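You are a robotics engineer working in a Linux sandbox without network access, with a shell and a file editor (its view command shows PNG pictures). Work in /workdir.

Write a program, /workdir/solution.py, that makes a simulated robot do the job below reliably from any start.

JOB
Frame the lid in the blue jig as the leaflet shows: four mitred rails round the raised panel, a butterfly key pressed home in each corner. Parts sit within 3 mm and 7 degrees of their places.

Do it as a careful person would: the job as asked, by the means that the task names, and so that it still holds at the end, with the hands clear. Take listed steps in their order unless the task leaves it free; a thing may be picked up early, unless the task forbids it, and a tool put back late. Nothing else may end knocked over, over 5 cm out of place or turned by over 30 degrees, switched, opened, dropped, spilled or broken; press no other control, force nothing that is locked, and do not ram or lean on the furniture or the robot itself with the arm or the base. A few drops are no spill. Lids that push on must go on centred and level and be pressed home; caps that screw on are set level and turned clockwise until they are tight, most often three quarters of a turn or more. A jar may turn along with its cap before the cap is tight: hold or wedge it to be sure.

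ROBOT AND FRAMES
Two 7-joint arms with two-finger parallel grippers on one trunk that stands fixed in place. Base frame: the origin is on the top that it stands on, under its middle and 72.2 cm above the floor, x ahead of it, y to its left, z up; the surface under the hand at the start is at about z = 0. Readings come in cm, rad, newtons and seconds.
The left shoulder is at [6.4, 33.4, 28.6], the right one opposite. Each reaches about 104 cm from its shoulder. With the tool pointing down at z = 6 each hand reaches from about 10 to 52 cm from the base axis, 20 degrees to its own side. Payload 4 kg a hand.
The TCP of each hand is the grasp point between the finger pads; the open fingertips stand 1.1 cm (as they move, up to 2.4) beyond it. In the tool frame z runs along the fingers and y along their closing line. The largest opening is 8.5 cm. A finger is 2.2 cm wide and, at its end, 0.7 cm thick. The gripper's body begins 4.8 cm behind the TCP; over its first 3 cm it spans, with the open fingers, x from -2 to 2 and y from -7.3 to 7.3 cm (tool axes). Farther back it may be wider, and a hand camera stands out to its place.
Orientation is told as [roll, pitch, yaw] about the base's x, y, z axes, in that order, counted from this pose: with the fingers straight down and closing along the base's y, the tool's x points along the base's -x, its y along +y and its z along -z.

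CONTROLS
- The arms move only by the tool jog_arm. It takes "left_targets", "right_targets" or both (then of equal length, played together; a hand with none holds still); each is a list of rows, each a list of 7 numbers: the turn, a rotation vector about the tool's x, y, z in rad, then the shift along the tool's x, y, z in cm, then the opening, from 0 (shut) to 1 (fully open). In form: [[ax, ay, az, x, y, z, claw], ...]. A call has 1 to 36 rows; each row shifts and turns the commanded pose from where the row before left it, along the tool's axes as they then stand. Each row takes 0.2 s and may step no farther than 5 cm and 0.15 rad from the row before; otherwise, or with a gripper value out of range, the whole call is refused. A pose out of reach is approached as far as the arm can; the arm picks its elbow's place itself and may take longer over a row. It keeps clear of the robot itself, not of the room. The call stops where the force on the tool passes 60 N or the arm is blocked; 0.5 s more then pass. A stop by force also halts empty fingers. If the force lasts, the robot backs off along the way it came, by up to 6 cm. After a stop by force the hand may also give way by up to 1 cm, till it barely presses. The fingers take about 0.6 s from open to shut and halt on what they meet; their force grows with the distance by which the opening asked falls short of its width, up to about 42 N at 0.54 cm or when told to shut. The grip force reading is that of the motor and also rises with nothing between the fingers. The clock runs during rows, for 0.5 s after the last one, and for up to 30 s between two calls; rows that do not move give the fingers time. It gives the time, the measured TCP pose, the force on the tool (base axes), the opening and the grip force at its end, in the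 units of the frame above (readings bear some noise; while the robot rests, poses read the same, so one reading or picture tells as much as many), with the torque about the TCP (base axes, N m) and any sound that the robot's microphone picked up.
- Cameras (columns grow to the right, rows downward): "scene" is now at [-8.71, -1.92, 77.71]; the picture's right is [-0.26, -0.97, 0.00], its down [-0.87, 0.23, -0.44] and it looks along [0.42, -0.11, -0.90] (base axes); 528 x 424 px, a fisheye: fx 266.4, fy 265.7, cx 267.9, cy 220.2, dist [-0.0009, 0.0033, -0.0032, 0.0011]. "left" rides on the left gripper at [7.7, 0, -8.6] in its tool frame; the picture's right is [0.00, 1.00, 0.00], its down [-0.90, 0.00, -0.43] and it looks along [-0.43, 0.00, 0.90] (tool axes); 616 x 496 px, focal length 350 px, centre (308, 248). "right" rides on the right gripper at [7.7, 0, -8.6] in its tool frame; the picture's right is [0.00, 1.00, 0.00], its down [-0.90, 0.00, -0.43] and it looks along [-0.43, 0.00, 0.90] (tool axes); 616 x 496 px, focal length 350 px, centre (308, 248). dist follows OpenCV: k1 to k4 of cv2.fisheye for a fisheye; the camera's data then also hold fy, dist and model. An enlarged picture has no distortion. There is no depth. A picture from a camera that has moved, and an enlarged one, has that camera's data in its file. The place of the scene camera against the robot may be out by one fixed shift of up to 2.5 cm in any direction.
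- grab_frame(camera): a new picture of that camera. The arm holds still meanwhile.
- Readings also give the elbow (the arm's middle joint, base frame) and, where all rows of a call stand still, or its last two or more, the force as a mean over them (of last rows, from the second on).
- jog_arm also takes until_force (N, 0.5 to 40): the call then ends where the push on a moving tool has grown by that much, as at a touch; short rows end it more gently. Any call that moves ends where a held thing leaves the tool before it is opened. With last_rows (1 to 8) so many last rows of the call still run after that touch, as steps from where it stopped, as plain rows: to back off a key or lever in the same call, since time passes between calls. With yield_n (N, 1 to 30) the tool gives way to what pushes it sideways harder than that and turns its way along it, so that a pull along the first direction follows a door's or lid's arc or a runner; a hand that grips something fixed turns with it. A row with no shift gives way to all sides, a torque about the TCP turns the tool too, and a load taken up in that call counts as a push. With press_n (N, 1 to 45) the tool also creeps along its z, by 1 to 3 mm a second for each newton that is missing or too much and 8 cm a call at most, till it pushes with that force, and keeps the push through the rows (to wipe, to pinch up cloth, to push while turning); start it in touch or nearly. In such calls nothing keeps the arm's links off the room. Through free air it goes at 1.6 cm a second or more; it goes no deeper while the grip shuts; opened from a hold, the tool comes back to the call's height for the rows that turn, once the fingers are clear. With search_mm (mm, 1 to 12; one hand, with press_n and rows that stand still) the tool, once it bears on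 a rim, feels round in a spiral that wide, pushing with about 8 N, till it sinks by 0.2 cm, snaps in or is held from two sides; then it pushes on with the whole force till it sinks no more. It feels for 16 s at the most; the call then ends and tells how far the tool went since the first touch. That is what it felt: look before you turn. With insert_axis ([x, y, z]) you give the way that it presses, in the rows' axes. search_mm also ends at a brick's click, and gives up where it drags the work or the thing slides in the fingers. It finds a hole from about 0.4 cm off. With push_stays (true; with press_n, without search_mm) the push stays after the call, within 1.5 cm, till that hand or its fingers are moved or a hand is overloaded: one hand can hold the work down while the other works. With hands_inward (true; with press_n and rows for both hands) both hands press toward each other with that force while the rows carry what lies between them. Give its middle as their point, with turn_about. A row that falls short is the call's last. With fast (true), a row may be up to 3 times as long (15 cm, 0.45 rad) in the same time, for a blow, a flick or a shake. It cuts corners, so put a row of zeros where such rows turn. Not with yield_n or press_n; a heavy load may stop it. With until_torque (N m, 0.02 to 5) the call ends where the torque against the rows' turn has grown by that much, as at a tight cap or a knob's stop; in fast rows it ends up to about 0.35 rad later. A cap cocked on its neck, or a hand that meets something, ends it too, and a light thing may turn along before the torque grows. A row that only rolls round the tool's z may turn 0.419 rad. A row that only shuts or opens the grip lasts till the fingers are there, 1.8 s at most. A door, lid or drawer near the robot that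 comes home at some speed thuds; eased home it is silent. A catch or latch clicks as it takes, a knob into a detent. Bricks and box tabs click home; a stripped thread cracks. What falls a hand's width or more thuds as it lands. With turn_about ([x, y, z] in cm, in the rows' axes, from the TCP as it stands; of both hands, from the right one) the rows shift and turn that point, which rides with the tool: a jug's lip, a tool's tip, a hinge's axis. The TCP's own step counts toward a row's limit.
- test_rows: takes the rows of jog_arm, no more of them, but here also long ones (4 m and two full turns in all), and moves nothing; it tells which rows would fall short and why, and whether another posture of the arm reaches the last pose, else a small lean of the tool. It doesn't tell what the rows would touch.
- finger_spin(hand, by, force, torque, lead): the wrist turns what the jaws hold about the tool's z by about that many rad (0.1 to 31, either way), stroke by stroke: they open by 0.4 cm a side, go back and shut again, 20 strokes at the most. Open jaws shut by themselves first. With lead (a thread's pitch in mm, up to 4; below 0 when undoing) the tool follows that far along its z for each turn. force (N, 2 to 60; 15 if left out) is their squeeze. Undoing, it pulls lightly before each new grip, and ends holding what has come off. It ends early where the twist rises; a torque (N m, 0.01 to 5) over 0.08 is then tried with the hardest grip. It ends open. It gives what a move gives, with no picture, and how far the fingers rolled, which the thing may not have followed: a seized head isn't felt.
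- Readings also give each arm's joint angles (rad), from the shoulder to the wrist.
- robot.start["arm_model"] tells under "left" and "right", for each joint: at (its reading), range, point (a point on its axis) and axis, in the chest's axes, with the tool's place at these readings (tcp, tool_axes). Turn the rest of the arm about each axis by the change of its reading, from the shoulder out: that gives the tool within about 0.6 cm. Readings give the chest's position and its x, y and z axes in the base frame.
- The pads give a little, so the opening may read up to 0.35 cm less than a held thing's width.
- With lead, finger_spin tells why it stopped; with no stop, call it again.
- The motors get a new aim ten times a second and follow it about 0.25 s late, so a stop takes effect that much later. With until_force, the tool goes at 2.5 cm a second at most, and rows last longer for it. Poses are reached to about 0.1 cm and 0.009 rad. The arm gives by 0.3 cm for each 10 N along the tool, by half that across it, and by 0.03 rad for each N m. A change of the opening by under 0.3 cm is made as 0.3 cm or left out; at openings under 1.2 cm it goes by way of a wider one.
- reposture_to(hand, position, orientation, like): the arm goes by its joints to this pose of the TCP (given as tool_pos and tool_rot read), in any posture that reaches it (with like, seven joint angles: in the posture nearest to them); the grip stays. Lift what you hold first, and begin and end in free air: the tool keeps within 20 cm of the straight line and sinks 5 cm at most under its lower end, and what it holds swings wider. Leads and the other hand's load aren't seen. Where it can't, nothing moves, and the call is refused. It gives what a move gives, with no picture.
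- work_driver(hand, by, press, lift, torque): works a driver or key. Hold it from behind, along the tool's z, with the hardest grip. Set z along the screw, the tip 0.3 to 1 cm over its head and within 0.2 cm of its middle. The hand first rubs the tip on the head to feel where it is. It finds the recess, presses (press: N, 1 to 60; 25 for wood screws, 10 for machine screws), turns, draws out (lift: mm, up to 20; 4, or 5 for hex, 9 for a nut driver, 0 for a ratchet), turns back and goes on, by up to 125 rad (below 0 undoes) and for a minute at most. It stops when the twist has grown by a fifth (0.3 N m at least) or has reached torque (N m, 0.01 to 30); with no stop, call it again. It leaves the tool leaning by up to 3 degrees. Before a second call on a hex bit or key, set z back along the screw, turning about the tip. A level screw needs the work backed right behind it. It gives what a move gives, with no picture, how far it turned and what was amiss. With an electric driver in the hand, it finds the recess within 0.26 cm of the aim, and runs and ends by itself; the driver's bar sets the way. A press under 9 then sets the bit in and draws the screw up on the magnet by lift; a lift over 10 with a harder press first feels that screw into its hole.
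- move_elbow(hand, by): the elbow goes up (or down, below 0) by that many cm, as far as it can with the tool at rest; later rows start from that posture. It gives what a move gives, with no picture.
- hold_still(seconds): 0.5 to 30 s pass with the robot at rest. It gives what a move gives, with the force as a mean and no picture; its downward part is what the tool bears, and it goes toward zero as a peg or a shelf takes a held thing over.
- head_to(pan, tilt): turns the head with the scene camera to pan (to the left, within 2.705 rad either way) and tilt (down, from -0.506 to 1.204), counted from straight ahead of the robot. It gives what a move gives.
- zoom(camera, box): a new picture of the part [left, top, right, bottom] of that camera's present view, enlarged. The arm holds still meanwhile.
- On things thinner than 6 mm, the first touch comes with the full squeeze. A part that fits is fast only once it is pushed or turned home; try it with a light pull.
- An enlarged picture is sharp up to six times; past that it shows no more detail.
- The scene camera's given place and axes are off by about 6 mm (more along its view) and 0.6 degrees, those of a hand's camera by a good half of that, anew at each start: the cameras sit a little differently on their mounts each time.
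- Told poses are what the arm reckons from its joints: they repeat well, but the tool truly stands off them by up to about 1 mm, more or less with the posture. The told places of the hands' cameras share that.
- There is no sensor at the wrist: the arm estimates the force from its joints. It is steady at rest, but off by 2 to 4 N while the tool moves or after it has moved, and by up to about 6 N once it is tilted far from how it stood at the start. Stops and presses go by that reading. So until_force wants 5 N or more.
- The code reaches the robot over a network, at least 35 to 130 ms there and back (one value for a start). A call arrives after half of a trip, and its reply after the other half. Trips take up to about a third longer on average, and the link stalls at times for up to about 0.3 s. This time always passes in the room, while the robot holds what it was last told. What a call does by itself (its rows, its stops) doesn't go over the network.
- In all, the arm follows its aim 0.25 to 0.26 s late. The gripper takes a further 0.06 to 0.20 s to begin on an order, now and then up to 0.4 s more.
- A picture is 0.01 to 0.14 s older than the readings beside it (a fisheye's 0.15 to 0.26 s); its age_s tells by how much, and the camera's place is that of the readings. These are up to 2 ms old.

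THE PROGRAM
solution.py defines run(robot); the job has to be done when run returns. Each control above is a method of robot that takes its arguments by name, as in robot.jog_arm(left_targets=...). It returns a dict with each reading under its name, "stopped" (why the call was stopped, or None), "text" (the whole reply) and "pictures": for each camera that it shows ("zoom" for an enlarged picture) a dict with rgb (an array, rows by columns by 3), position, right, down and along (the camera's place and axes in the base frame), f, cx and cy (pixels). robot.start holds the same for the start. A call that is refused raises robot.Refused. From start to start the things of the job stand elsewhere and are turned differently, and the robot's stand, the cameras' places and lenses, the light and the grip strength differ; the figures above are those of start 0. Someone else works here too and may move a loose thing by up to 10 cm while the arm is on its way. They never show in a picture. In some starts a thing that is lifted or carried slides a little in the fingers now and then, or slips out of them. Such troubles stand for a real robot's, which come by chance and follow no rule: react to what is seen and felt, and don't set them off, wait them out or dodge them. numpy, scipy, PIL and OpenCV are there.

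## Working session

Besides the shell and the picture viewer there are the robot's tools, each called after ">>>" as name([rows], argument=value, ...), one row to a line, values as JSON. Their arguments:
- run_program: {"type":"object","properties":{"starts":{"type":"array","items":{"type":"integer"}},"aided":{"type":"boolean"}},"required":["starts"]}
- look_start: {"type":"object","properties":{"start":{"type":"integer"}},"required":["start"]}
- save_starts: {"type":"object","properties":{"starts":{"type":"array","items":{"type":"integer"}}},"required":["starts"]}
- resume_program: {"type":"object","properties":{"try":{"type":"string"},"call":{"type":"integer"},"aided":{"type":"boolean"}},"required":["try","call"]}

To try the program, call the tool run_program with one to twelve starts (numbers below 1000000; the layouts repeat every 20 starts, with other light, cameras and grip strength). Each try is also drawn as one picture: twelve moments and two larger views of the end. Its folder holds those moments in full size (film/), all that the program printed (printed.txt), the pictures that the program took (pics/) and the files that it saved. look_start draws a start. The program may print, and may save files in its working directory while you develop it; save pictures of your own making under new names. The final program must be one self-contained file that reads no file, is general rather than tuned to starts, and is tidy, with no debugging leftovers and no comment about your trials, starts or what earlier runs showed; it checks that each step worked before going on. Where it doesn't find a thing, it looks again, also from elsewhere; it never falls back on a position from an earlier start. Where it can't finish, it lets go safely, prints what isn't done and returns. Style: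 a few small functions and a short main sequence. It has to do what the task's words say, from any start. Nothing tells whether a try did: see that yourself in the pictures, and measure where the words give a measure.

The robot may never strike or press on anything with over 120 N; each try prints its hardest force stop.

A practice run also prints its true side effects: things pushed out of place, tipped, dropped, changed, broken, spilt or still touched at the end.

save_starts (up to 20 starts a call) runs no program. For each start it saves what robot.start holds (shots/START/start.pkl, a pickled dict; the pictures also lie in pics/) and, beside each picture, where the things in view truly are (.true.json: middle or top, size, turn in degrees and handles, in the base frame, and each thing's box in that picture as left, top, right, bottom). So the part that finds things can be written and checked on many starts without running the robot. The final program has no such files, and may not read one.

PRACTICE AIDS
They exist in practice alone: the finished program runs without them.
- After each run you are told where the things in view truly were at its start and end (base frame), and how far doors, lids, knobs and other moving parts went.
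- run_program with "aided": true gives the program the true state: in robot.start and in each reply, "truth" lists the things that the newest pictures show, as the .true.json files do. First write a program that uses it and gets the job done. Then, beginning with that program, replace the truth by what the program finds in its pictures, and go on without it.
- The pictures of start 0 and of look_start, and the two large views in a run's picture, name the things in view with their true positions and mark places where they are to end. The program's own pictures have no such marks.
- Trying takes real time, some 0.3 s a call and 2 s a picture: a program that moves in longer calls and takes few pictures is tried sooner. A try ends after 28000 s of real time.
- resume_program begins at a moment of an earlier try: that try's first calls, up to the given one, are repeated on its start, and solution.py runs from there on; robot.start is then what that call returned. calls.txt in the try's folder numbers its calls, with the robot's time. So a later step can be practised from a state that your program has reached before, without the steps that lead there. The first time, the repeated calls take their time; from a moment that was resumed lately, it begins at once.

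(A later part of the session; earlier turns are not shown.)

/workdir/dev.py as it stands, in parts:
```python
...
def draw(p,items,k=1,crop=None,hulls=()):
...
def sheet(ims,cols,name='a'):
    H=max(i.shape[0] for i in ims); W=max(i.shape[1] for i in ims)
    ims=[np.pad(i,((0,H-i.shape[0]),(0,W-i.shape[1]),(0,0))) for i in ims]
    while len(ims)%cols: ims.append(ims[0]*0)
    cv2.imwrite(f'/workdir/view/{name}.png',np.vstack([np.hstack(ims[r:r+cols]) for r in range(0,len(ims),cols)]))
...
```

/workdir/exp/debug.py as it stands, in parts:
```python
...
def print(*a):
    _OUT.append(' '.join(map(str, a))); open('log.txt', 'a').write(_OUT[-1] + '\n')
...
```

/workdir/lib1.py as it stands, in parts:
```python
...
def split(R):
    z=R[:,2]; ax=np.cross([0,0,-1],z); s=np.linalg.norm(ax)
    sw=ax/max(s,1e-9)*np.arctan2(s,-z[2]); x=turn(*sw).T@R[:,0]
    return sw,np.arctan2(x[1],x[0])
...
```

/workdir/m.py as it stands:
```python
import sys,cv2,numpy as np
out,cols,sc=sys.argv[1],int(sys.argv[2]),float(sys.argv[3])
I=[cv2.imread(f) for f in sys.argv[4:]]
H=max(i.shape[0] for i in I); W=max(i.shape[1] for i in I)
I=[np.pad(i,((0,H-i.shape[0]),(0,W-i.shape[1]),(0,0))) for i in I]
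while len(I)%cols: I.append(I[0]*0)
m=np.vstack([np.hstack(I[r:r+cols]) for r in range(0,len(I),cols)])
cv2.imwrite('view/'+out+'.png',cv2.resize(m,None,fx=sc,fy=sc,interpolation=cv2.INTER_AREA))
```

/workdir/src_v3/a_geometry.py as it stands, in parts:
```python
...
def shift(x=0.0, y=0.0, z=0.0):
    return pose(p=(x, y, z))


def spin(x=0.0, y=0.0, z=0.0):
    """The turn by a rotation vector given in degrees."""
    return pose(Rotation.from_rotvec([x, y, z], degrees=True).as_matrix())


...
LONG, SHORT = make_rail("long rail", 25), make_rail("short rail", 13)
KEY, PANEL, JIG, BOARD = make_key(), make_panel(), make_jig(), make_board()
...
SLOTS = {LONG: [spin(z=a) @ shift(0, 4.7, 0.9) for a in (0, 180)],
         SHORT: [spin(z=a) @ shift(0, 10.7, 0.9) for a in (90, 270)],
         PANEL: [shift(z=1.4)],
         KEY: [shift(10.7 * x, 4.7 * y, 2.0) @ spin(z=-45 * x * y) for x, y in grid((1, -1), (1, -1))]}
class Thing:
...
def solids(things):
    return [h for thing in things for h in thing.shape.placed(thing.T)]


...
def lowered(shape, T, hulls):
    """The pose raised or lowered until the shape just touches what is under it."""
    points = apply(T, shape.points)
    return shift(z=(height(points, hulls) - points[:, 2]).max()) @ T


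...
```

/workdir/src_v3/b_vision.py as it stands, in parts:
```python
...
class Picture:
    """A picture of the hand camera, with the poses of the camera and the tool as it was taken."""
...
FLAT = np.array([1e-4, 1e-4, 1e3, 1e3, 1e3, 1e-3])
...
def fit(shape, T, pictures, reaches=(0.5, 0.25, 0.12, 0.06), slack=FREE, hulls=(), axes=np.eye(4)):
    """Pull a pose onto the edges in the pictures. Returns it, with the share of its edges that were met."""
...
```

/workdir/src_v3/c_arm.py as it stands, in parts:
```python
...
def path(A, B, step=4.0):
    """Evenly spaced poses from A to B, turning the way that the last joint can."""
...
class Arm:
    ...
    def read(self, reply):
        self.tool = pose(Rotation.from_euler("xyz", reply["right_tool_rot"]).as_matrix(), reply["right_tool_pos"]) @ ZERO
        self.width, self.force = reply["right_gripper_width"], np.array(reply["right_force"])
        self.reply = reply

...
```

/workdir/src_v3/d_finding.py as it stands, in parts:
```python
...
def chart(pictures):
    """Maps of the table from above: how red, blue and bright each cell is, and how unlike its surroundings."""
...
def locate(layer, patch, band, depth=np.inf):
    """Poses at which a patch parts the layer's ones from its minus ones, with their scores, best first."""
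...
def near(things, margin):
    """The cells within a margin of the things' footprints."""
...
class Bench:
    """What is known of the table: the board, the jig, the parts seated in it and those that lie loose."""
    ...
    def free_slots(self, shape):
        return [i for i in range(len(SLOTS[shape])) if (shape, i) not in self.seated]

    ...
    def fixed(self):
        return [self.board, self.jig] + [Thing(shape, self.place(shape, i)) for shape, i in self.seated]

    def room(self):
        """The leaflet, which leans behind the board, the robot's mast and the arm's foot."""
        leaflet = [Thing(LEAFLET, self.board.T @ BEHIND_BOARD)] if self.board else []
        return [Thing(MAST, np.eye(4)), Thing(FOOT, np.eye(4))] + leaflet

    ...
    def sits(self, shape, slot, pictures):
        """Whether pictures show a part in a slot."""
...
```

```bash
cd /workdir; cat > t22.py <<'E'
import glob,re,sys
import numpy as np
rows={}
for f in sorted(glob.glob('runs/0*/**/log.txt',recursive=True)):
    run=f.split('/')[1]
    if run<sys.argv[1]: continue
    kind=None; steps=[]
    for l in open(f):
        m=re.match(r'\s*(\d+) exam\s+(\w+)',l)
        if m: kind=m[2]; steps=[]
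        m=re.match(r'\s*(\d+) (step|floor|search)\s+(True|False)?\s*r\[(.*?)\] t\[(.*?)\] \[(.*?)\]\s*(\S*)',l)
        if m:
            t=[float(v) for v in m[5].split()]; F=[float(v) for v in m[6].split()]
            steps.append((m[2],m[3],t,F))
            if m[2]=='floor': rows.setdefault(kind,[]).append((run,m[1],steps,m[7]))
for kind,R in rows.items():
    print(kind,len(R),'floor z',np.sort([r[2][-1][2][2] for r in R]).round(2))
    print('  stopped steps',[(r[0],r[1],''.join('sTF'[[None,'True','False'].index(s[1])] for s in r[2][:-1])) for r in R if any(s[1]=='False' for s in r[2])])
print([(r[2][2][2][1],r[2][-1][2][2]) for r in rows['short']])
E
python t22.py 021; grep -h " grip " runs/0[23]*/log.txt runs/0[23]*/*/log.txt 2>/dev/null | sed 's/.*\[//' | awk '{print $1}' | sort -n | tail -8 | tr '\n' ' '
```

```text
long 60 floor z [-0.01  0.01  0.01  0.02  0.02  0.02  0.03  0.03  0.04  0.04  0.04  0.05
  0.05  0.05  0.06  0.06  0.06  0.06  0.06  0.06  0.07  0.07  0.08  0.09
  0.09  0.09  0.09  0.09  0.1   0.1   0.1   0.1   0.1   0.1   0.1   0.1
  0.1   0.11  0.11  0.12  0.12  0.13  0.13  0.13  0.13  0.15  0.15  0.16
  0.16  0.16  0.17  0.18  0.18  0.19  0.2   0.61  1.    1.16  1.4   1.86]
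  stopped steps [('026_start5', '91', 'TFFT'), ('026_start5', '118', 'FFFF'), ('026_start9', '91', 'TFFF'), ('026_start9', '127', 'TFFF'), ('029_start14', '122', 'TFFF'), ('031_start22', '65', 'TFFF')]
short 57 floor z [-0.08 -0.02  0.01  0.02  0.02  0.02  0.02  0.03  0.03  0.03  0.03  0.03
  0.03  0.04  0.04  0.04  0.04  0.05  0.05  0.05  0.05  0.06  0.06  0.06
  0.06  0.07  0.07  0.07  0.07  0.07  0.07  0.07  0.08  0.08  0.08  0.08
  0.08  0.09  0.09  0.09  0.09  0.1   0.1   0.1   0.11  0.11  0.12  0.12
  0.13  0.15  0.19  0.19  0.32  0.35  0.36  0.46  1.67]
  stopped steps [('021_start6', '93', 'TFFFF'), ('022_start8', '111', 'TTTFF'), ('027_start9', '172', 'TTTFT'), ('031_start24', '94', 'TTTFT')]
panel 22 floor z [0.2  0.25 0.99 1.34 1.36 1.45 1.48 1.49 1.5  1.51 1.51 1.52 1.53 1.53
 1.56 1.57 1.58 1.59 1.59 1.61 1.63 1.66]
  stopped steps [('031_start21', '185', 'TTTFs')]
key 70 floor z [-0.36 -0.34 -0.31 -0.27 -0.22 -0.22 -0.22 -0.22 -0.2  -0.2  -0.18 -0.14
 -0.1  -0.1  -0.09 -0.09 -0.09 -0.08 -0.08 -0.08 -0.07 -0.07 -0.07 -0.06
 -0.06 -0.05 -0.05 -0.05 -0.05 -0.03 -0.03 -0.02 -0.02 -0.02 -0.02 -0.02
 -0.01 -0.01 -0.   -0.    0.02  0.02  0.02  0.03  0.04  0.06  0.06  0.06
  0.08  0.08  0.08  0.1   0.1   0.1   0.11  0.13  0.14  0.15  0.16  0.18
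  0.2   0.22  0.27  0.28  0.38  0.6   1.2   1.99  2.01  2.02]
  stopped steps [('021_start1', '256', 'TFs'), ('021_start3', '175', 'TFs'), ('021_start3', '219', 'FFs'), ('021_start3', '259', 'FFs'), ('021_start3', '293', 'FFs'), ('021_start3', '327', 'TFs'), ('021_start3', '361', 'TFs'), ('021_start6', '253', 'TFs'), ('021_start6', '281', 'TFs'), ('021_start6', '309', 'TFs'), ('022_start16', '224', 'TFs'), ('022_start19', '245', 'TFs'), ('022_start19', '272', 'TFs'), ('022_start3', '196', 'TFs'), ('022_start3', '250', 'TFs'), ('022_start3', '278', 'TFs'), ('022_start7', '229', 'TFs'), ('022_start7', '256', 'TFs'), ('022_start7', '331', 'TFs'), ('022_start8', '245', 'TFs'), ('024_start13', '267', 'TFs'), ('024_start13', '301', 'TFs'), ('025_start13', '150', 'TFs'), ('031_start22', '312', 'TFs'), ('031_start22', '340', 'TFs'), ('031_start22', '368', 'TFs'), ('031_start22', '396', 'TFs'), ('031_start24', '228', 'TFs'), ('031_start24', '255', 'TFs'), ('031_start24', '283', 'TFs'), ('031_start25', '173', 'TFs'), ('031_start25', '200', 'TFs'), ('031_start25', '228', 'TFs'), ('031_start28', '212', 'TFs'), ('031_start28', '266', 'TFs'), ('031_start28', '294', 'TFs')]
[(0.116, 0.07), (-0.08, 0.039), (0.026, 0.094), (-0.099, 0.071), (0.001, -0.075), (0.196, 1.67), (-0.022, 0.108), (-0.075, 0.13), (-0.043, 0.034), (-0.138, 0.01), (-0.1, 0.105), (-0.009, 0.067), (-0.044, 0.031), (-0.03, 0.191), (-0.036, 0.067), (-0.075, 0.108), (0.159, 0.459), (0.002, 0.051), (0.008, 0.04), (-0.018, 0.325), (-0.102, 0.052), (-0.056, 0.092), (-0.043, 0.023), (-0.055, 0.028), (-0.056, 0.032), (-0.076, 0.102), (-0.083, 0.06), (-0.05, 0.153), (-0.009, 0.123), (-0.074, 0.067), (-0.055, 0.125), (-0.034, 0.081), (-0.005, 0.069), (-0.072, 0.06), (0.014, 0.048), (-0.122, 0.1), (-0.052, 0.075), (-0.062, 0.021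), (-0.018, 0.192), (-0.047, 0.051), (-0.066, 0.031), (-0.035, 0.081), (-0.033, 0.082), (-0.035, 0.039), (-0.102, 0.015), (-0.067, 0.063), (0.115, 0.365), (-0.06, 0.06), (0.132, 0.352), (-0.085, 0.023), (-0.067, 0.031), (0.028, 0.068), (-0.018, -0.021), (0.074, 0.089), (-0.075, 0.084), (-0.094, 0.092), (-0.078, 0.045)]
1.35 1.36 1.38 1.49 1.52 1.61 1.69 1.85 
```

```bash
cd /workdir; show(){ f=$(find runs/$1 -name log.txt); awk -v a=$2 -v b=$3 '$1>=a && $1<=b' $f | grep -E "plan|load|place|step|floor" | cut -c1-120; echo; }; show 029_start14 105 122; show 026_start9 75 127;  show 026_start5 75 118; ls runs/031_start22 | grep -E "n0(5|6)"
```

```text
106 plan   (3.60 5.20 2 1 4 0) 0
115 load   0.58 r[ 0.01 -1.37  0.11] t[ 0.099 -0.048 -0.056]
115 place  0.74 r[-0.   -0.    0.01] t[0.065 0.025 0.   ]
117 load   0.61 r[-0.    0.18 -0.  ] t[ 0.297 -0.014 -0.014]
118 step   True r[-0.26 -0.31  5.93] t[ 0.165 -1.672  1.112] [ 1.6 -0.2 -1.5]
119 step   False r[-0.34 -0.83  5.93] t[ 0.242 -1.652  0.599] [1.5 0.7 1.2]
120 step   False r[0.01 0.16 0.61] t[ 0.089 -0.454  0.582] [1.4 0.4 0.4]
121 step   False r[0.13 0.1  0.15] t[0.098 0.052 0.599] [ 1.7 -0.6  3.1]
122 floor  r[0.01 0.16 0.15] t[ 0.061 -0.014  0.612] [ 1.2 -0.1  0.9] 0.61

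 76 plan   (3.60 5.20 2 1 0) 1
 84 load   0.79 r[-0.    1.35  0.06] t[-0.131  0.039  0.2  ]
 84 place  0.78 r[-0.    0.   -0.04] t[-0.013  0.08   0.   ]
 86 load   0.91 r[ 0.   -5.2  -0.02] t[ 0.199 -0.001 -0.177]
 87 step   True r[-0.1  -0.12  5.96] t[ 0.197 -1.488  1.486] [-1.4  1.4  1.2]
 88 step   False r[-0.11 -0.07  5.96] t[ 0.16  -1.509  1.202] [-0.4  1.   1.3]
 89 step   False r[-0.29  0.33  3.45] t[ 0.129 -1.156  1.144] [-0.9 -0.2  3.3]
 90 step   False r[-0.4   0.16  2.37] t[ 0.125 -1.176  1.136] [-1.5 -0.4  3.6]
 91 floor  r[ 0.12 -0.06  1.93] t[ 0.139 -1.283  1.162] [-1.  -0.2  0.1] 1.33
111 plan   (3.60 5.20 2 1 0) 0
120 load   0.85 r[ 0.    0.72 -0.04] t[ 0.11   0.034 -0.015]
120 place  0.79 r[-0.   -0.   -0.04] t[ 0.025 -0.084 -0.   ]
122 load   0.92 r[ 0.   -3.63 -0.04] t[ 0.148  0.016 -0.083]
123 step   True r[0.29 0.05 5.78] t[ 0.295 -1.525  1.775] [0.1 0.4 6.2]
124 step   False r[0.63 0.01 5.8 ] t[ 0.31  -1.502  1.441] [-1.4  1.1  0.8]
125 step   False r[ 0.12 -0.07  3.88] t[ 0.18  -1.23   1.458] [-0.1  0.6  2.7]
126 step   False r[ 0.18 -0.19  2.28] t[ 0.205 -1.012  1.43 ] [0.5 1.6 3.3]
127 floor  r[ 0.01 -0.19  2.27] t[ 0.205 -1.115  1.4  ] [-0.4  1.6  1. ] 1.52

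 76 plan   (3.60 5.20 2 1 0) 1
 84 load   0.89 r[ 0.   -0.17  0.03] t[-0.048 -0.022  0.137]
 84 place  0.83 r[-0.    0.   -0.01] t[ 0.095 -0.01   0.   ]
 86 load   0.85 r[ 0.01 -0.63  0.07] t[-0.053  0.008  0.009]
 87 step   True r[-0.01 -0.27  5.93] t[ 0.132 -1.384  1.779] [1.1 1.5 4.8]
 88 step   False r[-0.03  0.07  5.93] t[ 0.1   -1.122  1.654] [ 1.1  1.8 -2.2]
 89 step   False r[-0.02  0.07  0.03] t[ 0.049 -0.276  0.414] [-0.5  0.5 -0.3]
 90 step   True r[ 0.09 -0.56  0.2 ] t[0.063 0.016 0.089] [-1.8 -0.2 -0.9]
 91 floor  r[ 0.21 -0.33  0.03] t[0.05  0.029 0.022] [-1.2 -0.8 -0.1] 0.39
101 plan   (3.60 5.20 2 1 0) 0
111 load   0.71 r[-0.   -0.94  0.02] t[-0.086 -0.003 -0.173]
111 place  0.92 r[ 0. -0. -0.] t[-0.059  0.002  0.   ]
113 load   0.69 r[-0.    0.03 -0.04] t[-0.013 -0.042  0.024]
114 step   False r[ 0.08 -0.13  5.93] t[ 0.29  -1.432  1.872] [ 0.8  3.  -0.6]
115 step   False r[ 0.14 -0.29  6.05] t[ 0.336 -1.453  1.863] [ 1.   3.5 -0.6]
116 step   False r[-0.16 -0.08  4.27] t[ 0.343 -1.248  1.865] [ 0.5  2.9 -0.5]
117 step   False r[-0.44 -0.14  3.17] t[ 0.302 -1.284  1.852] [ 0.5  3.  -1.5]
118 floor  r[ 0.01 -0.01  3.18] t[ 0.304 -1.294  1.859] [ 0.7  2.8 -0.6] 1.97

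n050_002exam.jpg
n053_003pick.jpg
n058_004load.jpg
n058_005place.jpg
n060_006load.jpg
```

```bash
cd /workdir; head -32 runs/031_start22/log.txt | cut -c1-200 | grep -vE "step"; sed -n 33,60p runs/031_start22/log.txt | cut -c1-160| grep -vE "step"; python m.py a 2 0.65 runs/031_start22/n050_002exam.jpg runs/031_start22/n058_004load.jpg runs/031_start22/n060_006load.jpg runs/031_start22/n084*exam.jpg
```

```text
 21 jig    [ 40.72 -24.18   3.2 ] -44.98 0.85 r[-0.01 -0.16 -0.04] t[ 0.271 -0.004  0.014]
 21 loose  (l [21. -4.  2.] 0.88) (l [ 26. -10.   2.] 0.85) (s [12. -4.  2.] 0.87) (s [30. 14.  2.] 0.76) (p [ 54. -41.   3.] 0.76) (k [ 71. -45.   2.] 0.64) (k [ 64. -57.   2.] 0.73) (k [ 67. -40.   
 26 exam   long rail [21.21 -4.45  2.1 ] [-0.  0.  1.] 0.72 
 26 plan   (3.60 5.20 2 1 4 0) 1
 29 pick   0.86 (0.10 0.00)
 32 grip   3.61 3.60 23.00 [ 0.82  0.62 -0.3   2.13  0.4   0.44 -0.64]
 33 stopped: stopped in row 19 (right hand): the held thing left the tool; the commanded pose is now the measured one
Trying again: the long rail slipped out
 45 jig    [ 40.72 -24.18   3.2 ] -44.96 0.84 r[-0.01 -0.16 -0.04] t[ 0.271 -0.004  0.014]
 45 loose  (l [26. -9.  2.] 0.70) (s [12. -4.  2.] 0.88) (s [30. 14.  2.] 0.77) (p [ 54. -41.   3.] 0.77) (k [ 64. -57.   2.] 0.66) (k [ 52. -57.   1.] 0.71) (k [ 71. -45.   2.] 0.63) (k [ 67. -40.   
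 50 exam   long rail [26.39 -9.55  2.1 ] [ 0. -0.  1.] 0.68 
 50 plan   (3.60 5.20 2 1 4 0) 1
 53 pick   0.73 (0.15 0.03)
 56 grip   3.61 3.60 22.60 [ 0.74  0.59 -0.14  2.17  0.21  0.39 -0.27]
 58 load   0.89 r[-0.01 -0.88 -0.05] t[-0.132 -0.096 -0.032]
 58 place  0.80 r[-0.    0.   -0.01] t[-0.075  0.041  0.   ]
 60 load   0.91 r[-0.   -4.32  0.03] t[ 0.143 -0.004 -0.076]
 65 floor  r[-0.13  0.13  1.72] t[ 0.113 -1.213  1.004] [1.  0.8 1.1] 1.04
Trying again: the long rail didn't go in
 79 jig    [ 40.73 -24.18   3.2 ] -44.95 0.80 r[-0.01 -0.16 -0.04] t[ 0.271 -0.004  0.014]
 79 loose  (l [ 50. -12.   2.] 0.84) (l [ 30. -18.   5.] 0.69) (s [12. -4.  2.] 0.87) (s [30. 14.  2.] 0.81) (p [ 55. -40.   3.] 0.74) (k [ 67. -39.   2.] 0.56) (k [ 71. -45.   2.] 0.66) (k [ 64. -56.
 84 exam   long rail [ 29.54 -18.74   5.  ] [ 0.06 -0.06  1.  ] 0.89 
 84 plan   (3.60 5.20 2 1 4 0) 1
 87 pick   0.90 (0.05 0.01)
 90 grip   3.61 3.60 22.60 [ 0.35  0.5  -0.17  2.2   0.05  0.5  -0.04]
 92 load   0.79 r[-0.   -2.24 -0.04] t[-0.152 -0.049  0.127]
 92 place  0.84 r[ 0.   -0.   -0.01] t[-0.051  0.082  0.   ]
 94 load   0.88 r[-0.01  2.14 -0.12] t[-0.019 -0.052 -0.154]
 99 floor  r[-0.12  0.03 -0.17] t[0.006 0.019 0.08 ] [2.1 2.9 1.5] 0.30
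104 sits   long rail 1 0.84 0.10 0.02
109 exam   long rail [ 49.25 -11.4    2.1 ] [-0. -0.  1.] 0.83 
109 plan   (3.60 5.20 2 1 4 0) 0
112 pick   0.21 (0.33 3.19)
Trying again: the long rail has moved
124 jig    [ 40.71 -24.18   3.2 ] -44.98 0.85 r[-0.01 -0.16 -0.04] t[ 0.271 -0.004  0.014]
124 loose  (l [ 54. -18.   2.] 0.85) (s [12. -4.  2.] 0.87) (s [30. 14.  2.] 0.77) (p [ 54. -41.   3.] 0.79) (k [ 71. -45.   2.] 0.65) (k [ 51. -57.   1.] 0.73)
129 exam   long rail [ 53.34 -18.47   2.1 ] [-0. -0.  1.] 0.77 
129 plan   (3.60 5.20 2 1 4 0) 0
132 pick   0.79 (0.19 0.10)
135 grip   3.61 3.60 22.90 [ 0.44  0.82  0.35  1.61 -0.36  0.78 -0.68]
138 load   0.92 r[ 0.    0.16 -0.06] t[ 0.3    0.106 -0.025]
138 place  0.87 r[-0.    0.   -0.01] t[ 0.034 -0.033  0.   ]
140 load   0.91 r[-0.   -0.21 -0.04] t[-0.051  0.008 -0.03 ]
145 floor  r[-0.12 -0.22 -0.13] t[0.11  0.002 0.05 ] [-2.3 -0.9  1. ] 0.21
150 sits   long rail 0 0.91 0.09 0.06
156 exam   short rail [11.91 -3.66  2.1 ] [ 0. -0.  1.] 0.86 
156 plan   (3.60 5.20 2 1 1 -10) 1
159 pick   0.90 (0.09 0.12)
```

View /workdir/view/a.png

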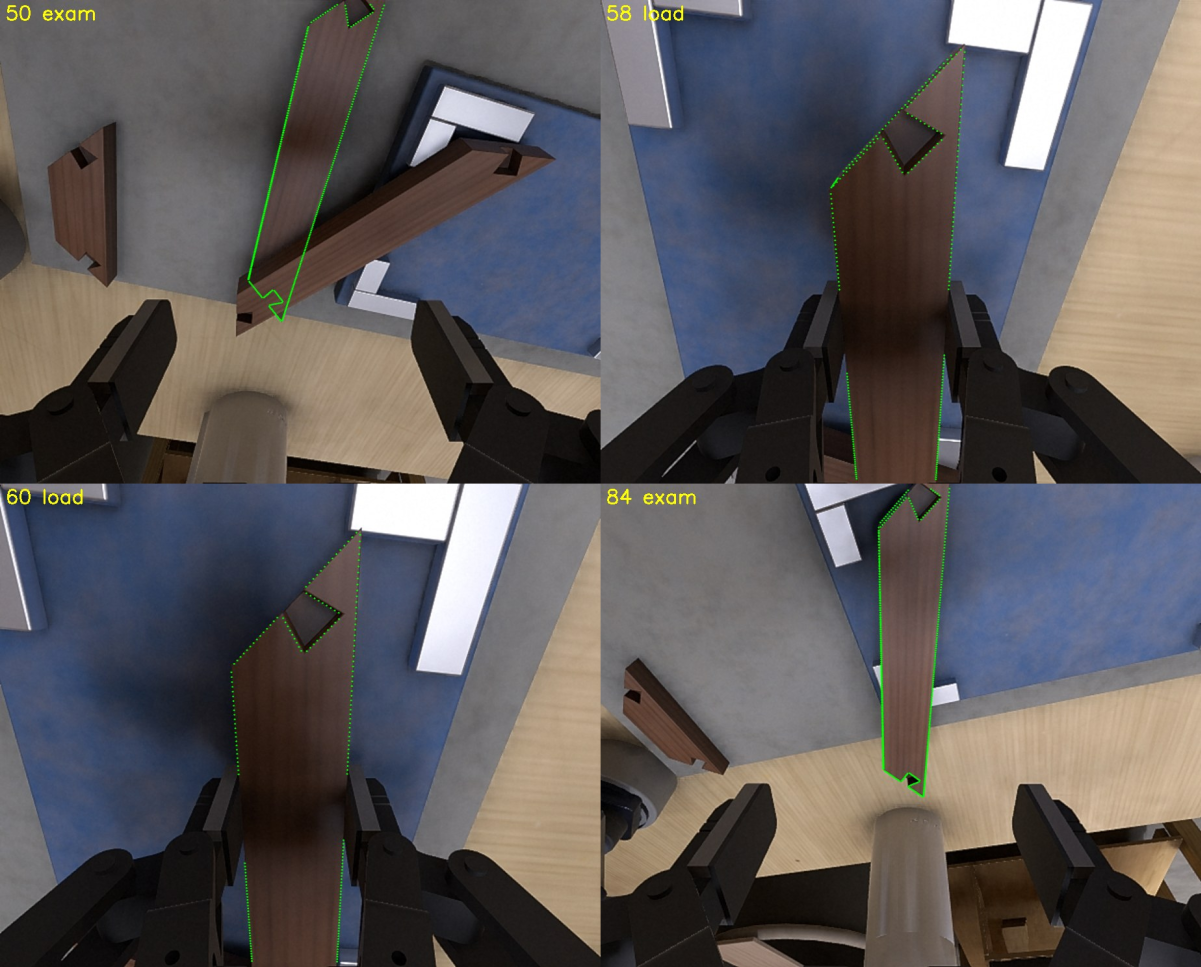

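```bash
cd /workdir; cat > t23.py <<'E'
# collect recorded surveys: pictures, board, jig, seated
from dev import *
import re,os
class FakeArm: mount=np.eye(4); load=None
def mkpic(d,mount):
    data=dict(d); data['rgb']=cv2.imdecode(d['jpg'],1)
    return Picture(data,d['tool'],d['width'],mount)
def surveys(run):
    D=pickle.load(open(f'runs/{run}/data.pkl','rb')); L=open(f'runs/{run}/log.txt').read()
    mount=D['pics'][-1]['mount']
    for m in re.finditer(r'(\d+) jig\s+\[(.*?)\] (\S+)',L):
        call=int(m[1]); ds=[d for d in D['pics'] if int(d['tag'])<=call]
        if len(ds)!=7: ds=ds[-4:]
        yield call,ds,mount,shift(*map(float,m[2].split()))@spin(z=float(m[3]))
def load(S):
    b=Bench(FakeArm()); b.jig=Thing(JIG,S['jig']); b.board=Thing(BOARD,S['board']); b.grey=S['grey']
    b.seated=[({'long rail':LONG,'short rail':SHORT,'panel':PANEL,'key':KEY}[n],i) for n,i in S['seated']]
    return b,[mkpic(d,S['mount']) for d in S['ds']]
if __name__=='__main__':
  os.makedirs('data/surv',exist_ok=True)
  for run in sys.argv[1:]:
    board=None
    if not os.path.exists(f'runs/{run}/data.pkl'): continue
    for call,ds,mount,J in surveys(run):
        P=[mkpic(d,mount) for d in ds]; b=Bench(FakeArm()); b.jig=Thing(JIG,J)
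        red,blue,bright,_=chart(P)
        if board is None:
            T=shift(z=1.2)@locate((blue-np.nanpercentile(blue,25)-0.1)*20,BOARD.patch,1.5,2.5)[0][1]
            board=fit(BOARD,T@spin(z=180*(T[0,1]<0)),P,(1.5,.7,.3,.15),FLAT)[0]
        b.board=Thing(BOARD,board); b.grey=np.nanmedian(np.array([red,blue,bright])[:,near([b.board],0)],axis=1)
        for shape in SLOTS:
            for i in range(len(SLOTS[shape])):
                if b.sits(shape,i,P): b.seated.append((shape,i))
            if b.free_slots(shape): break
        pickle.dump(dict(ds=ds,mount=mount,jig=J,board=board,grey=b.grey,seated=[(s.name,i) for s,i in b.seated]),open(f'data/surv/{run}_{call:03d}.pkl','wb'))
E
R=$(ls runs | awk '$0>="021"' | grep -v "^02[345]"); (python t23.py $(echo $R | tr ' ' '\n' | awk 'NR%2') & python t23.py $(echo $R | tr ' ' '\n' | awk 'NR%2==0'); wait) 2>&1 | tail -5; ls data/surv | wc -l
```

```text
235
```

```bash
cd /workdir; cat > t24.py <<'E'
from t23 import *
import pickle
# top peaks for each kind, with the present layers
files=sorted(glob.glob('data/surv/*.pkl'))[int(sys.argv[1])::2]
out={}
for f in files:
    b,P=load(pickle.load(open(f,'rb')))
    if not b.free_slots(PANEL): continue
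    c=chart(P); out[f]=dict(chart=c.astype(np.float16))
pickle.dump(out,open(f'data/charts{sys.argv[1]}.pkl','wb'))
E
(python t24.py 0 & python t24.py 1; wait); ls -la data/charts*; cat > t25.py <<'E'
from t23 import *
C={**pickle.load(open('data/charts0.pkl','rb')),**pickle.load(open('data/charts1.pkl','rb'))}
def light(f):
    S=pickle.load(open(f,'rb')); S['ds']=[]; return load(S)[0],C[f]['chart'].astype(float)
if __name__=='__main__':
    ims=[]
    for k in sys.argv[1:]:
        f=f'data/surv/{k}.pkl'; b,(red,blue,bright,odd)=light(f)
        r=np.nan_to_num((red-np.nanmedian(red)-0.07)*25).clip(-1,1); p=np.nan_to_num(np.minimum(b.grey[1]-blue-0.08,bright-b.grey[2])*20).clip(-1,1)
        im=np.dstack([0*r+100,(p+1)*110,(r+1)*127]).astype(np.uint8)[40:340,80:420][::-1,::-1]
        ims.append(cv2.resize(im,None,fx=1.8,fy=1.8))
    sheet(ims,2)
E
python t25.py 031_start30_144 031_start22_045 031_start30_021 031_start22_079
```

```text
-rw-r--r-- 1 agent agent 187094715 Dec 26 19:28 data/charts0.pkl
-rw-r--r-- 1 agent agent 187094715 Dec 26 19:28 data/charts1.pkl
```

View /workdir/view/a.png

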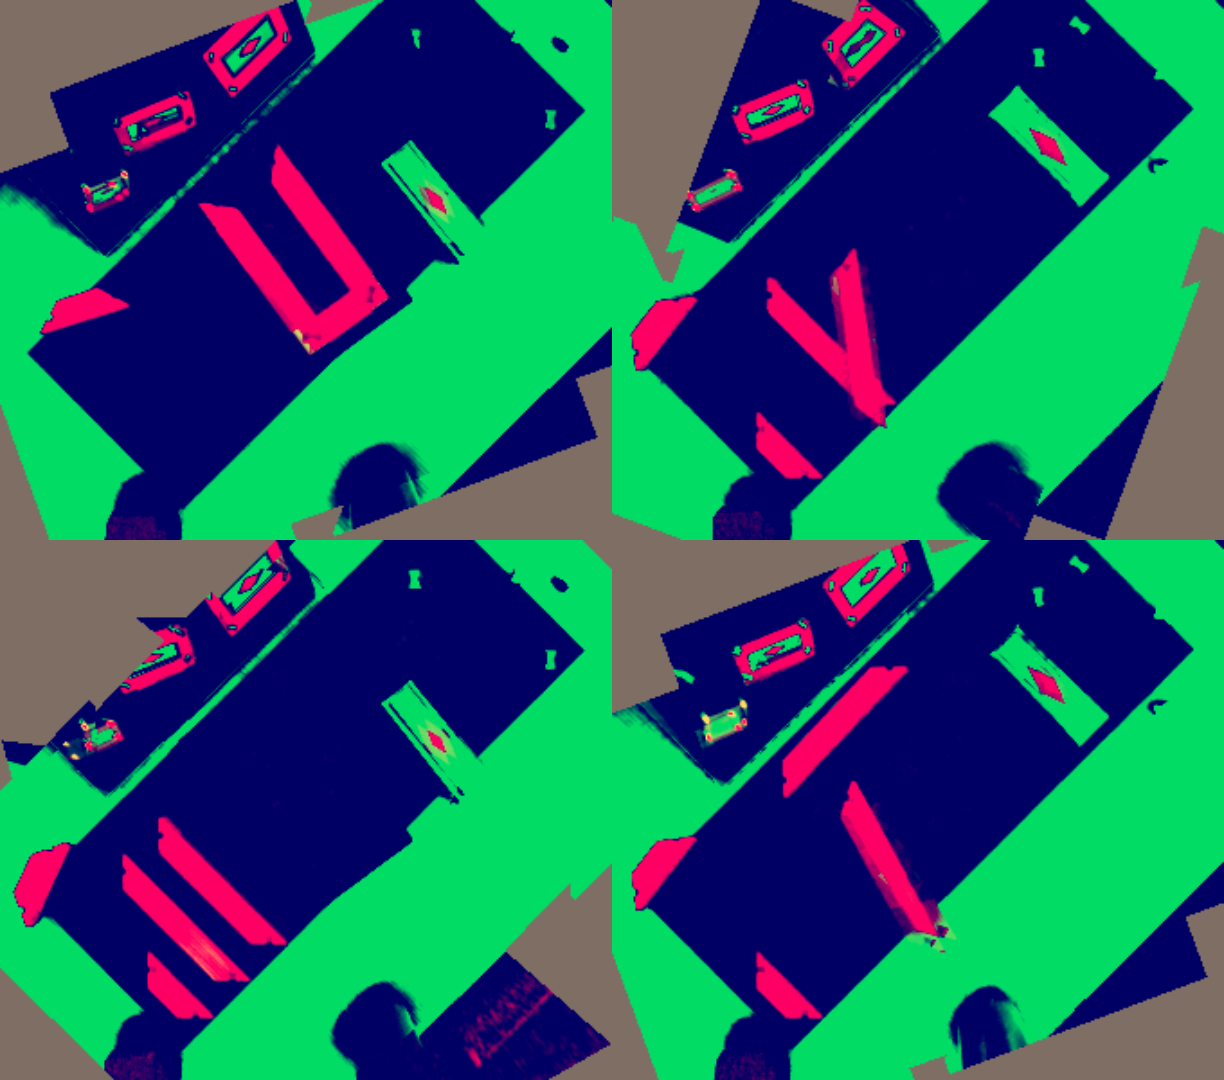

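```bash
cd /workdir; cat > t26.py <<'E'
from t25 import *
for k in sys.argv[1:]:
    b,(red,blue,bright,odd)=light(f'data/surv/{k}.pkl')
    away = near(b.room(), 0.5) | ~near([b.board], 16)
    print(k,b.seated and len(b.seated),[(round(s,2),T[:2,3]) for s,T in locate(np.where(away,-1,(red-np.nanmedian(red)-.07)*25),LONG.patch,1.0)[:4]])
E
python t26.py 031_start22_045
```

```text
031_start22_045 [] [(np.float32(0.7), array([26.5 , -9.25])), (np.float32(0.41), array([11.25, -4.25])), (np.float32(0.39), array([26.25, 16.  ])), (np.float32(0.29), array([28. , 27.5]))]
```

```bash
cd /workdir; cat > t27.py <<'E'
from t25 import *
files=sorted(C)[int(sys.argv[1])::2]
for f in files:
    b,(red,blue,bright,odd)=light(f)
    away = near(b.room(), 0.5) | ~near([b.board], 16); ground=solids(b.fixed())
    r=((red-np.nanmedian(red)-.07)*25).clip(-1,1); pine=(np.minimum(b.grey[1]-blue-0.08,bright-b.grey[2])*20).clip(-1,1)
    out=[]
    for shape in (LONG,SHORT):
        for _ in b.free_slots(shape):
            taken=away|near(b.loose,.8)|near(b.fixed()[2:],.3)
            s,T=locate(np.where(taken,-1,r),shape.patch,1.0)[0]; out.append(round(float(s),2))
            if s>.45: b.loose.append(Thing(shape,lowered(shape,T,ground),s))
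    taken=away|near(b.loose,.8)
    old=locate(np.where(taken,-1,r),PANEL.patch,1.0)[:2]
    r2=((red-np.nanmedian(red)-.05)*25).clip(-1,1)
    new=locate(np.where(taken,0,np.where(r2>0,r2,r2*(pine>0))),PANEL.patch,1.0)[:2]
    print(f[10:-4],out,'|',*[f'{s:.2f}@{T[0,3]:.0f},{T[1,3]:.0f}' for s,T in old],'|',*[f'{s:.2f}@{T[0,3]:.0f},{T[1,3]:.0f}' for s,T in new],flush=True)
E
(OMP_NUM_THREADS=1 python t27.py 0 > view/p0.txt & OMP_NUM_THREADS=1 python t27.py 1 > view/p1.txt; wait); sort view/p0.txt view/p1.txt > view/p.txt; wc -l view/p.txt; python - <<'E'
import re,numpy as np
R=[]
for l in open('/workdir/view/p.txt'):
    a,o,n=l.split('|'); name=a.split()[0]; rails=eval(a[len(name):]); o=[float(x.split('@')[0]) for x in o.split()]; n=[float(x.split('@')[0]) for x in n.split()]
    R.append((name,rails,o,n,l.strip()))
for k,i in (('old1',(2,0)),('old2',(2,1)),('new1',(3,0)),('new2',(3,1))): print(k,np.percentile([r[i[0]][i[1]] for r in R],[0,5,10,25,50,75,90,95,100]).round(2))
last=None
for r in R:
    if (r[3][0]<.55 or r[3][1]>.42 or min(r[1],default=1)<.55) and r[0][:11]!=last: print(r[4]); last=r[0][:11]
E
```

```text
232 view/p.txt
old1 [0.46 0.48 0.48 0.5  0.72 0.81 0.85 0.86 0.89]
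old2 [0.29 0.29 0.31 0.47 0.49 0.61 0.62 0.63 0.7 ]
new1 [0.27 0.27 0.27 0.47 0.78 0.83 0.86 0.87 0.88]
new2 [0.25 0.27 0.27 0.27 0.3  0.31 0.4  0.41 0.44]
026_start11_146 [0.86, 0.44] | 0.85@58,-45 0.61@41,-18 | 0.86@58,-45 0.31@41,-18
026_start14_071 [0.6, 0.53, 0.88, 0.86] | 0.71@54,-41 0.70@44,-28 | 0.75@54,-41 0.36@44,-28
026_start5_071 [0.59, 0.53, 0.37, 0.37] | 0.80@25,10 0.69@49,-46 | 0.79@49,-46 0.41@25,10
026_start9_071 [0.56, 0.42, 0.88, 0.86] | 0.70@50,-44 0.57@23,-20 | 0.78@50,-44 0.34@23,-19
027_start5_238 [] | 0.49@56,-22 0.49@49,-16 | 0.28@32,-33 0.27@36,-36
027_start9_291 [] | 0.48@38,-13 0.47@53,-28 | 0.28@38,13 0.27@60,-58
028_start5_018 [] | 0.49@56,-22 0.48@48,-16 | 0.30@32,-33 0.28@40,-40
030_start10_021 [0.88, 0.84, 0.87, 0.75] | 0.46@47,-40 0.33@47,16 | 0.54@47,-40 0.30@59,-58
030_start2_084 [0.51, 0.88, 0.8] | 0.74@54,-41 0.63@31,-22 | 0.77@54,-41 0.32@30,-22
031_start22_045 [0.7, 0.51, 0.88, 0.77] | 0.77@54,-41 0.41@17,-17 | 0.79@54,-41 0.32@17,-16
031_start30_021 [0.89, 0.85, 0.88, 0.74] | 0.47@47,-41 0.34@48,16 | 0.53@47,-41 0.30@58,-58
```

```bash
cd /workdir; cat > t28.py <<'E'
from t23 import *
ims=[]
for k,at in (('031_start30_021',(46.9,-40.4,4)),('031_start30_144',(46.9,-40.4,4)),('031_start22_045',(54.4,-41,4))):
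    b,P=load(pickle.load(open(f'data/surv/{k}.pkl','rb')))
    for p in P[:4]: ims.append(draw(p,[],1.5,(at,100)))
sheet(ims,4)
E
python t28.py
```

```text
(no output)
```

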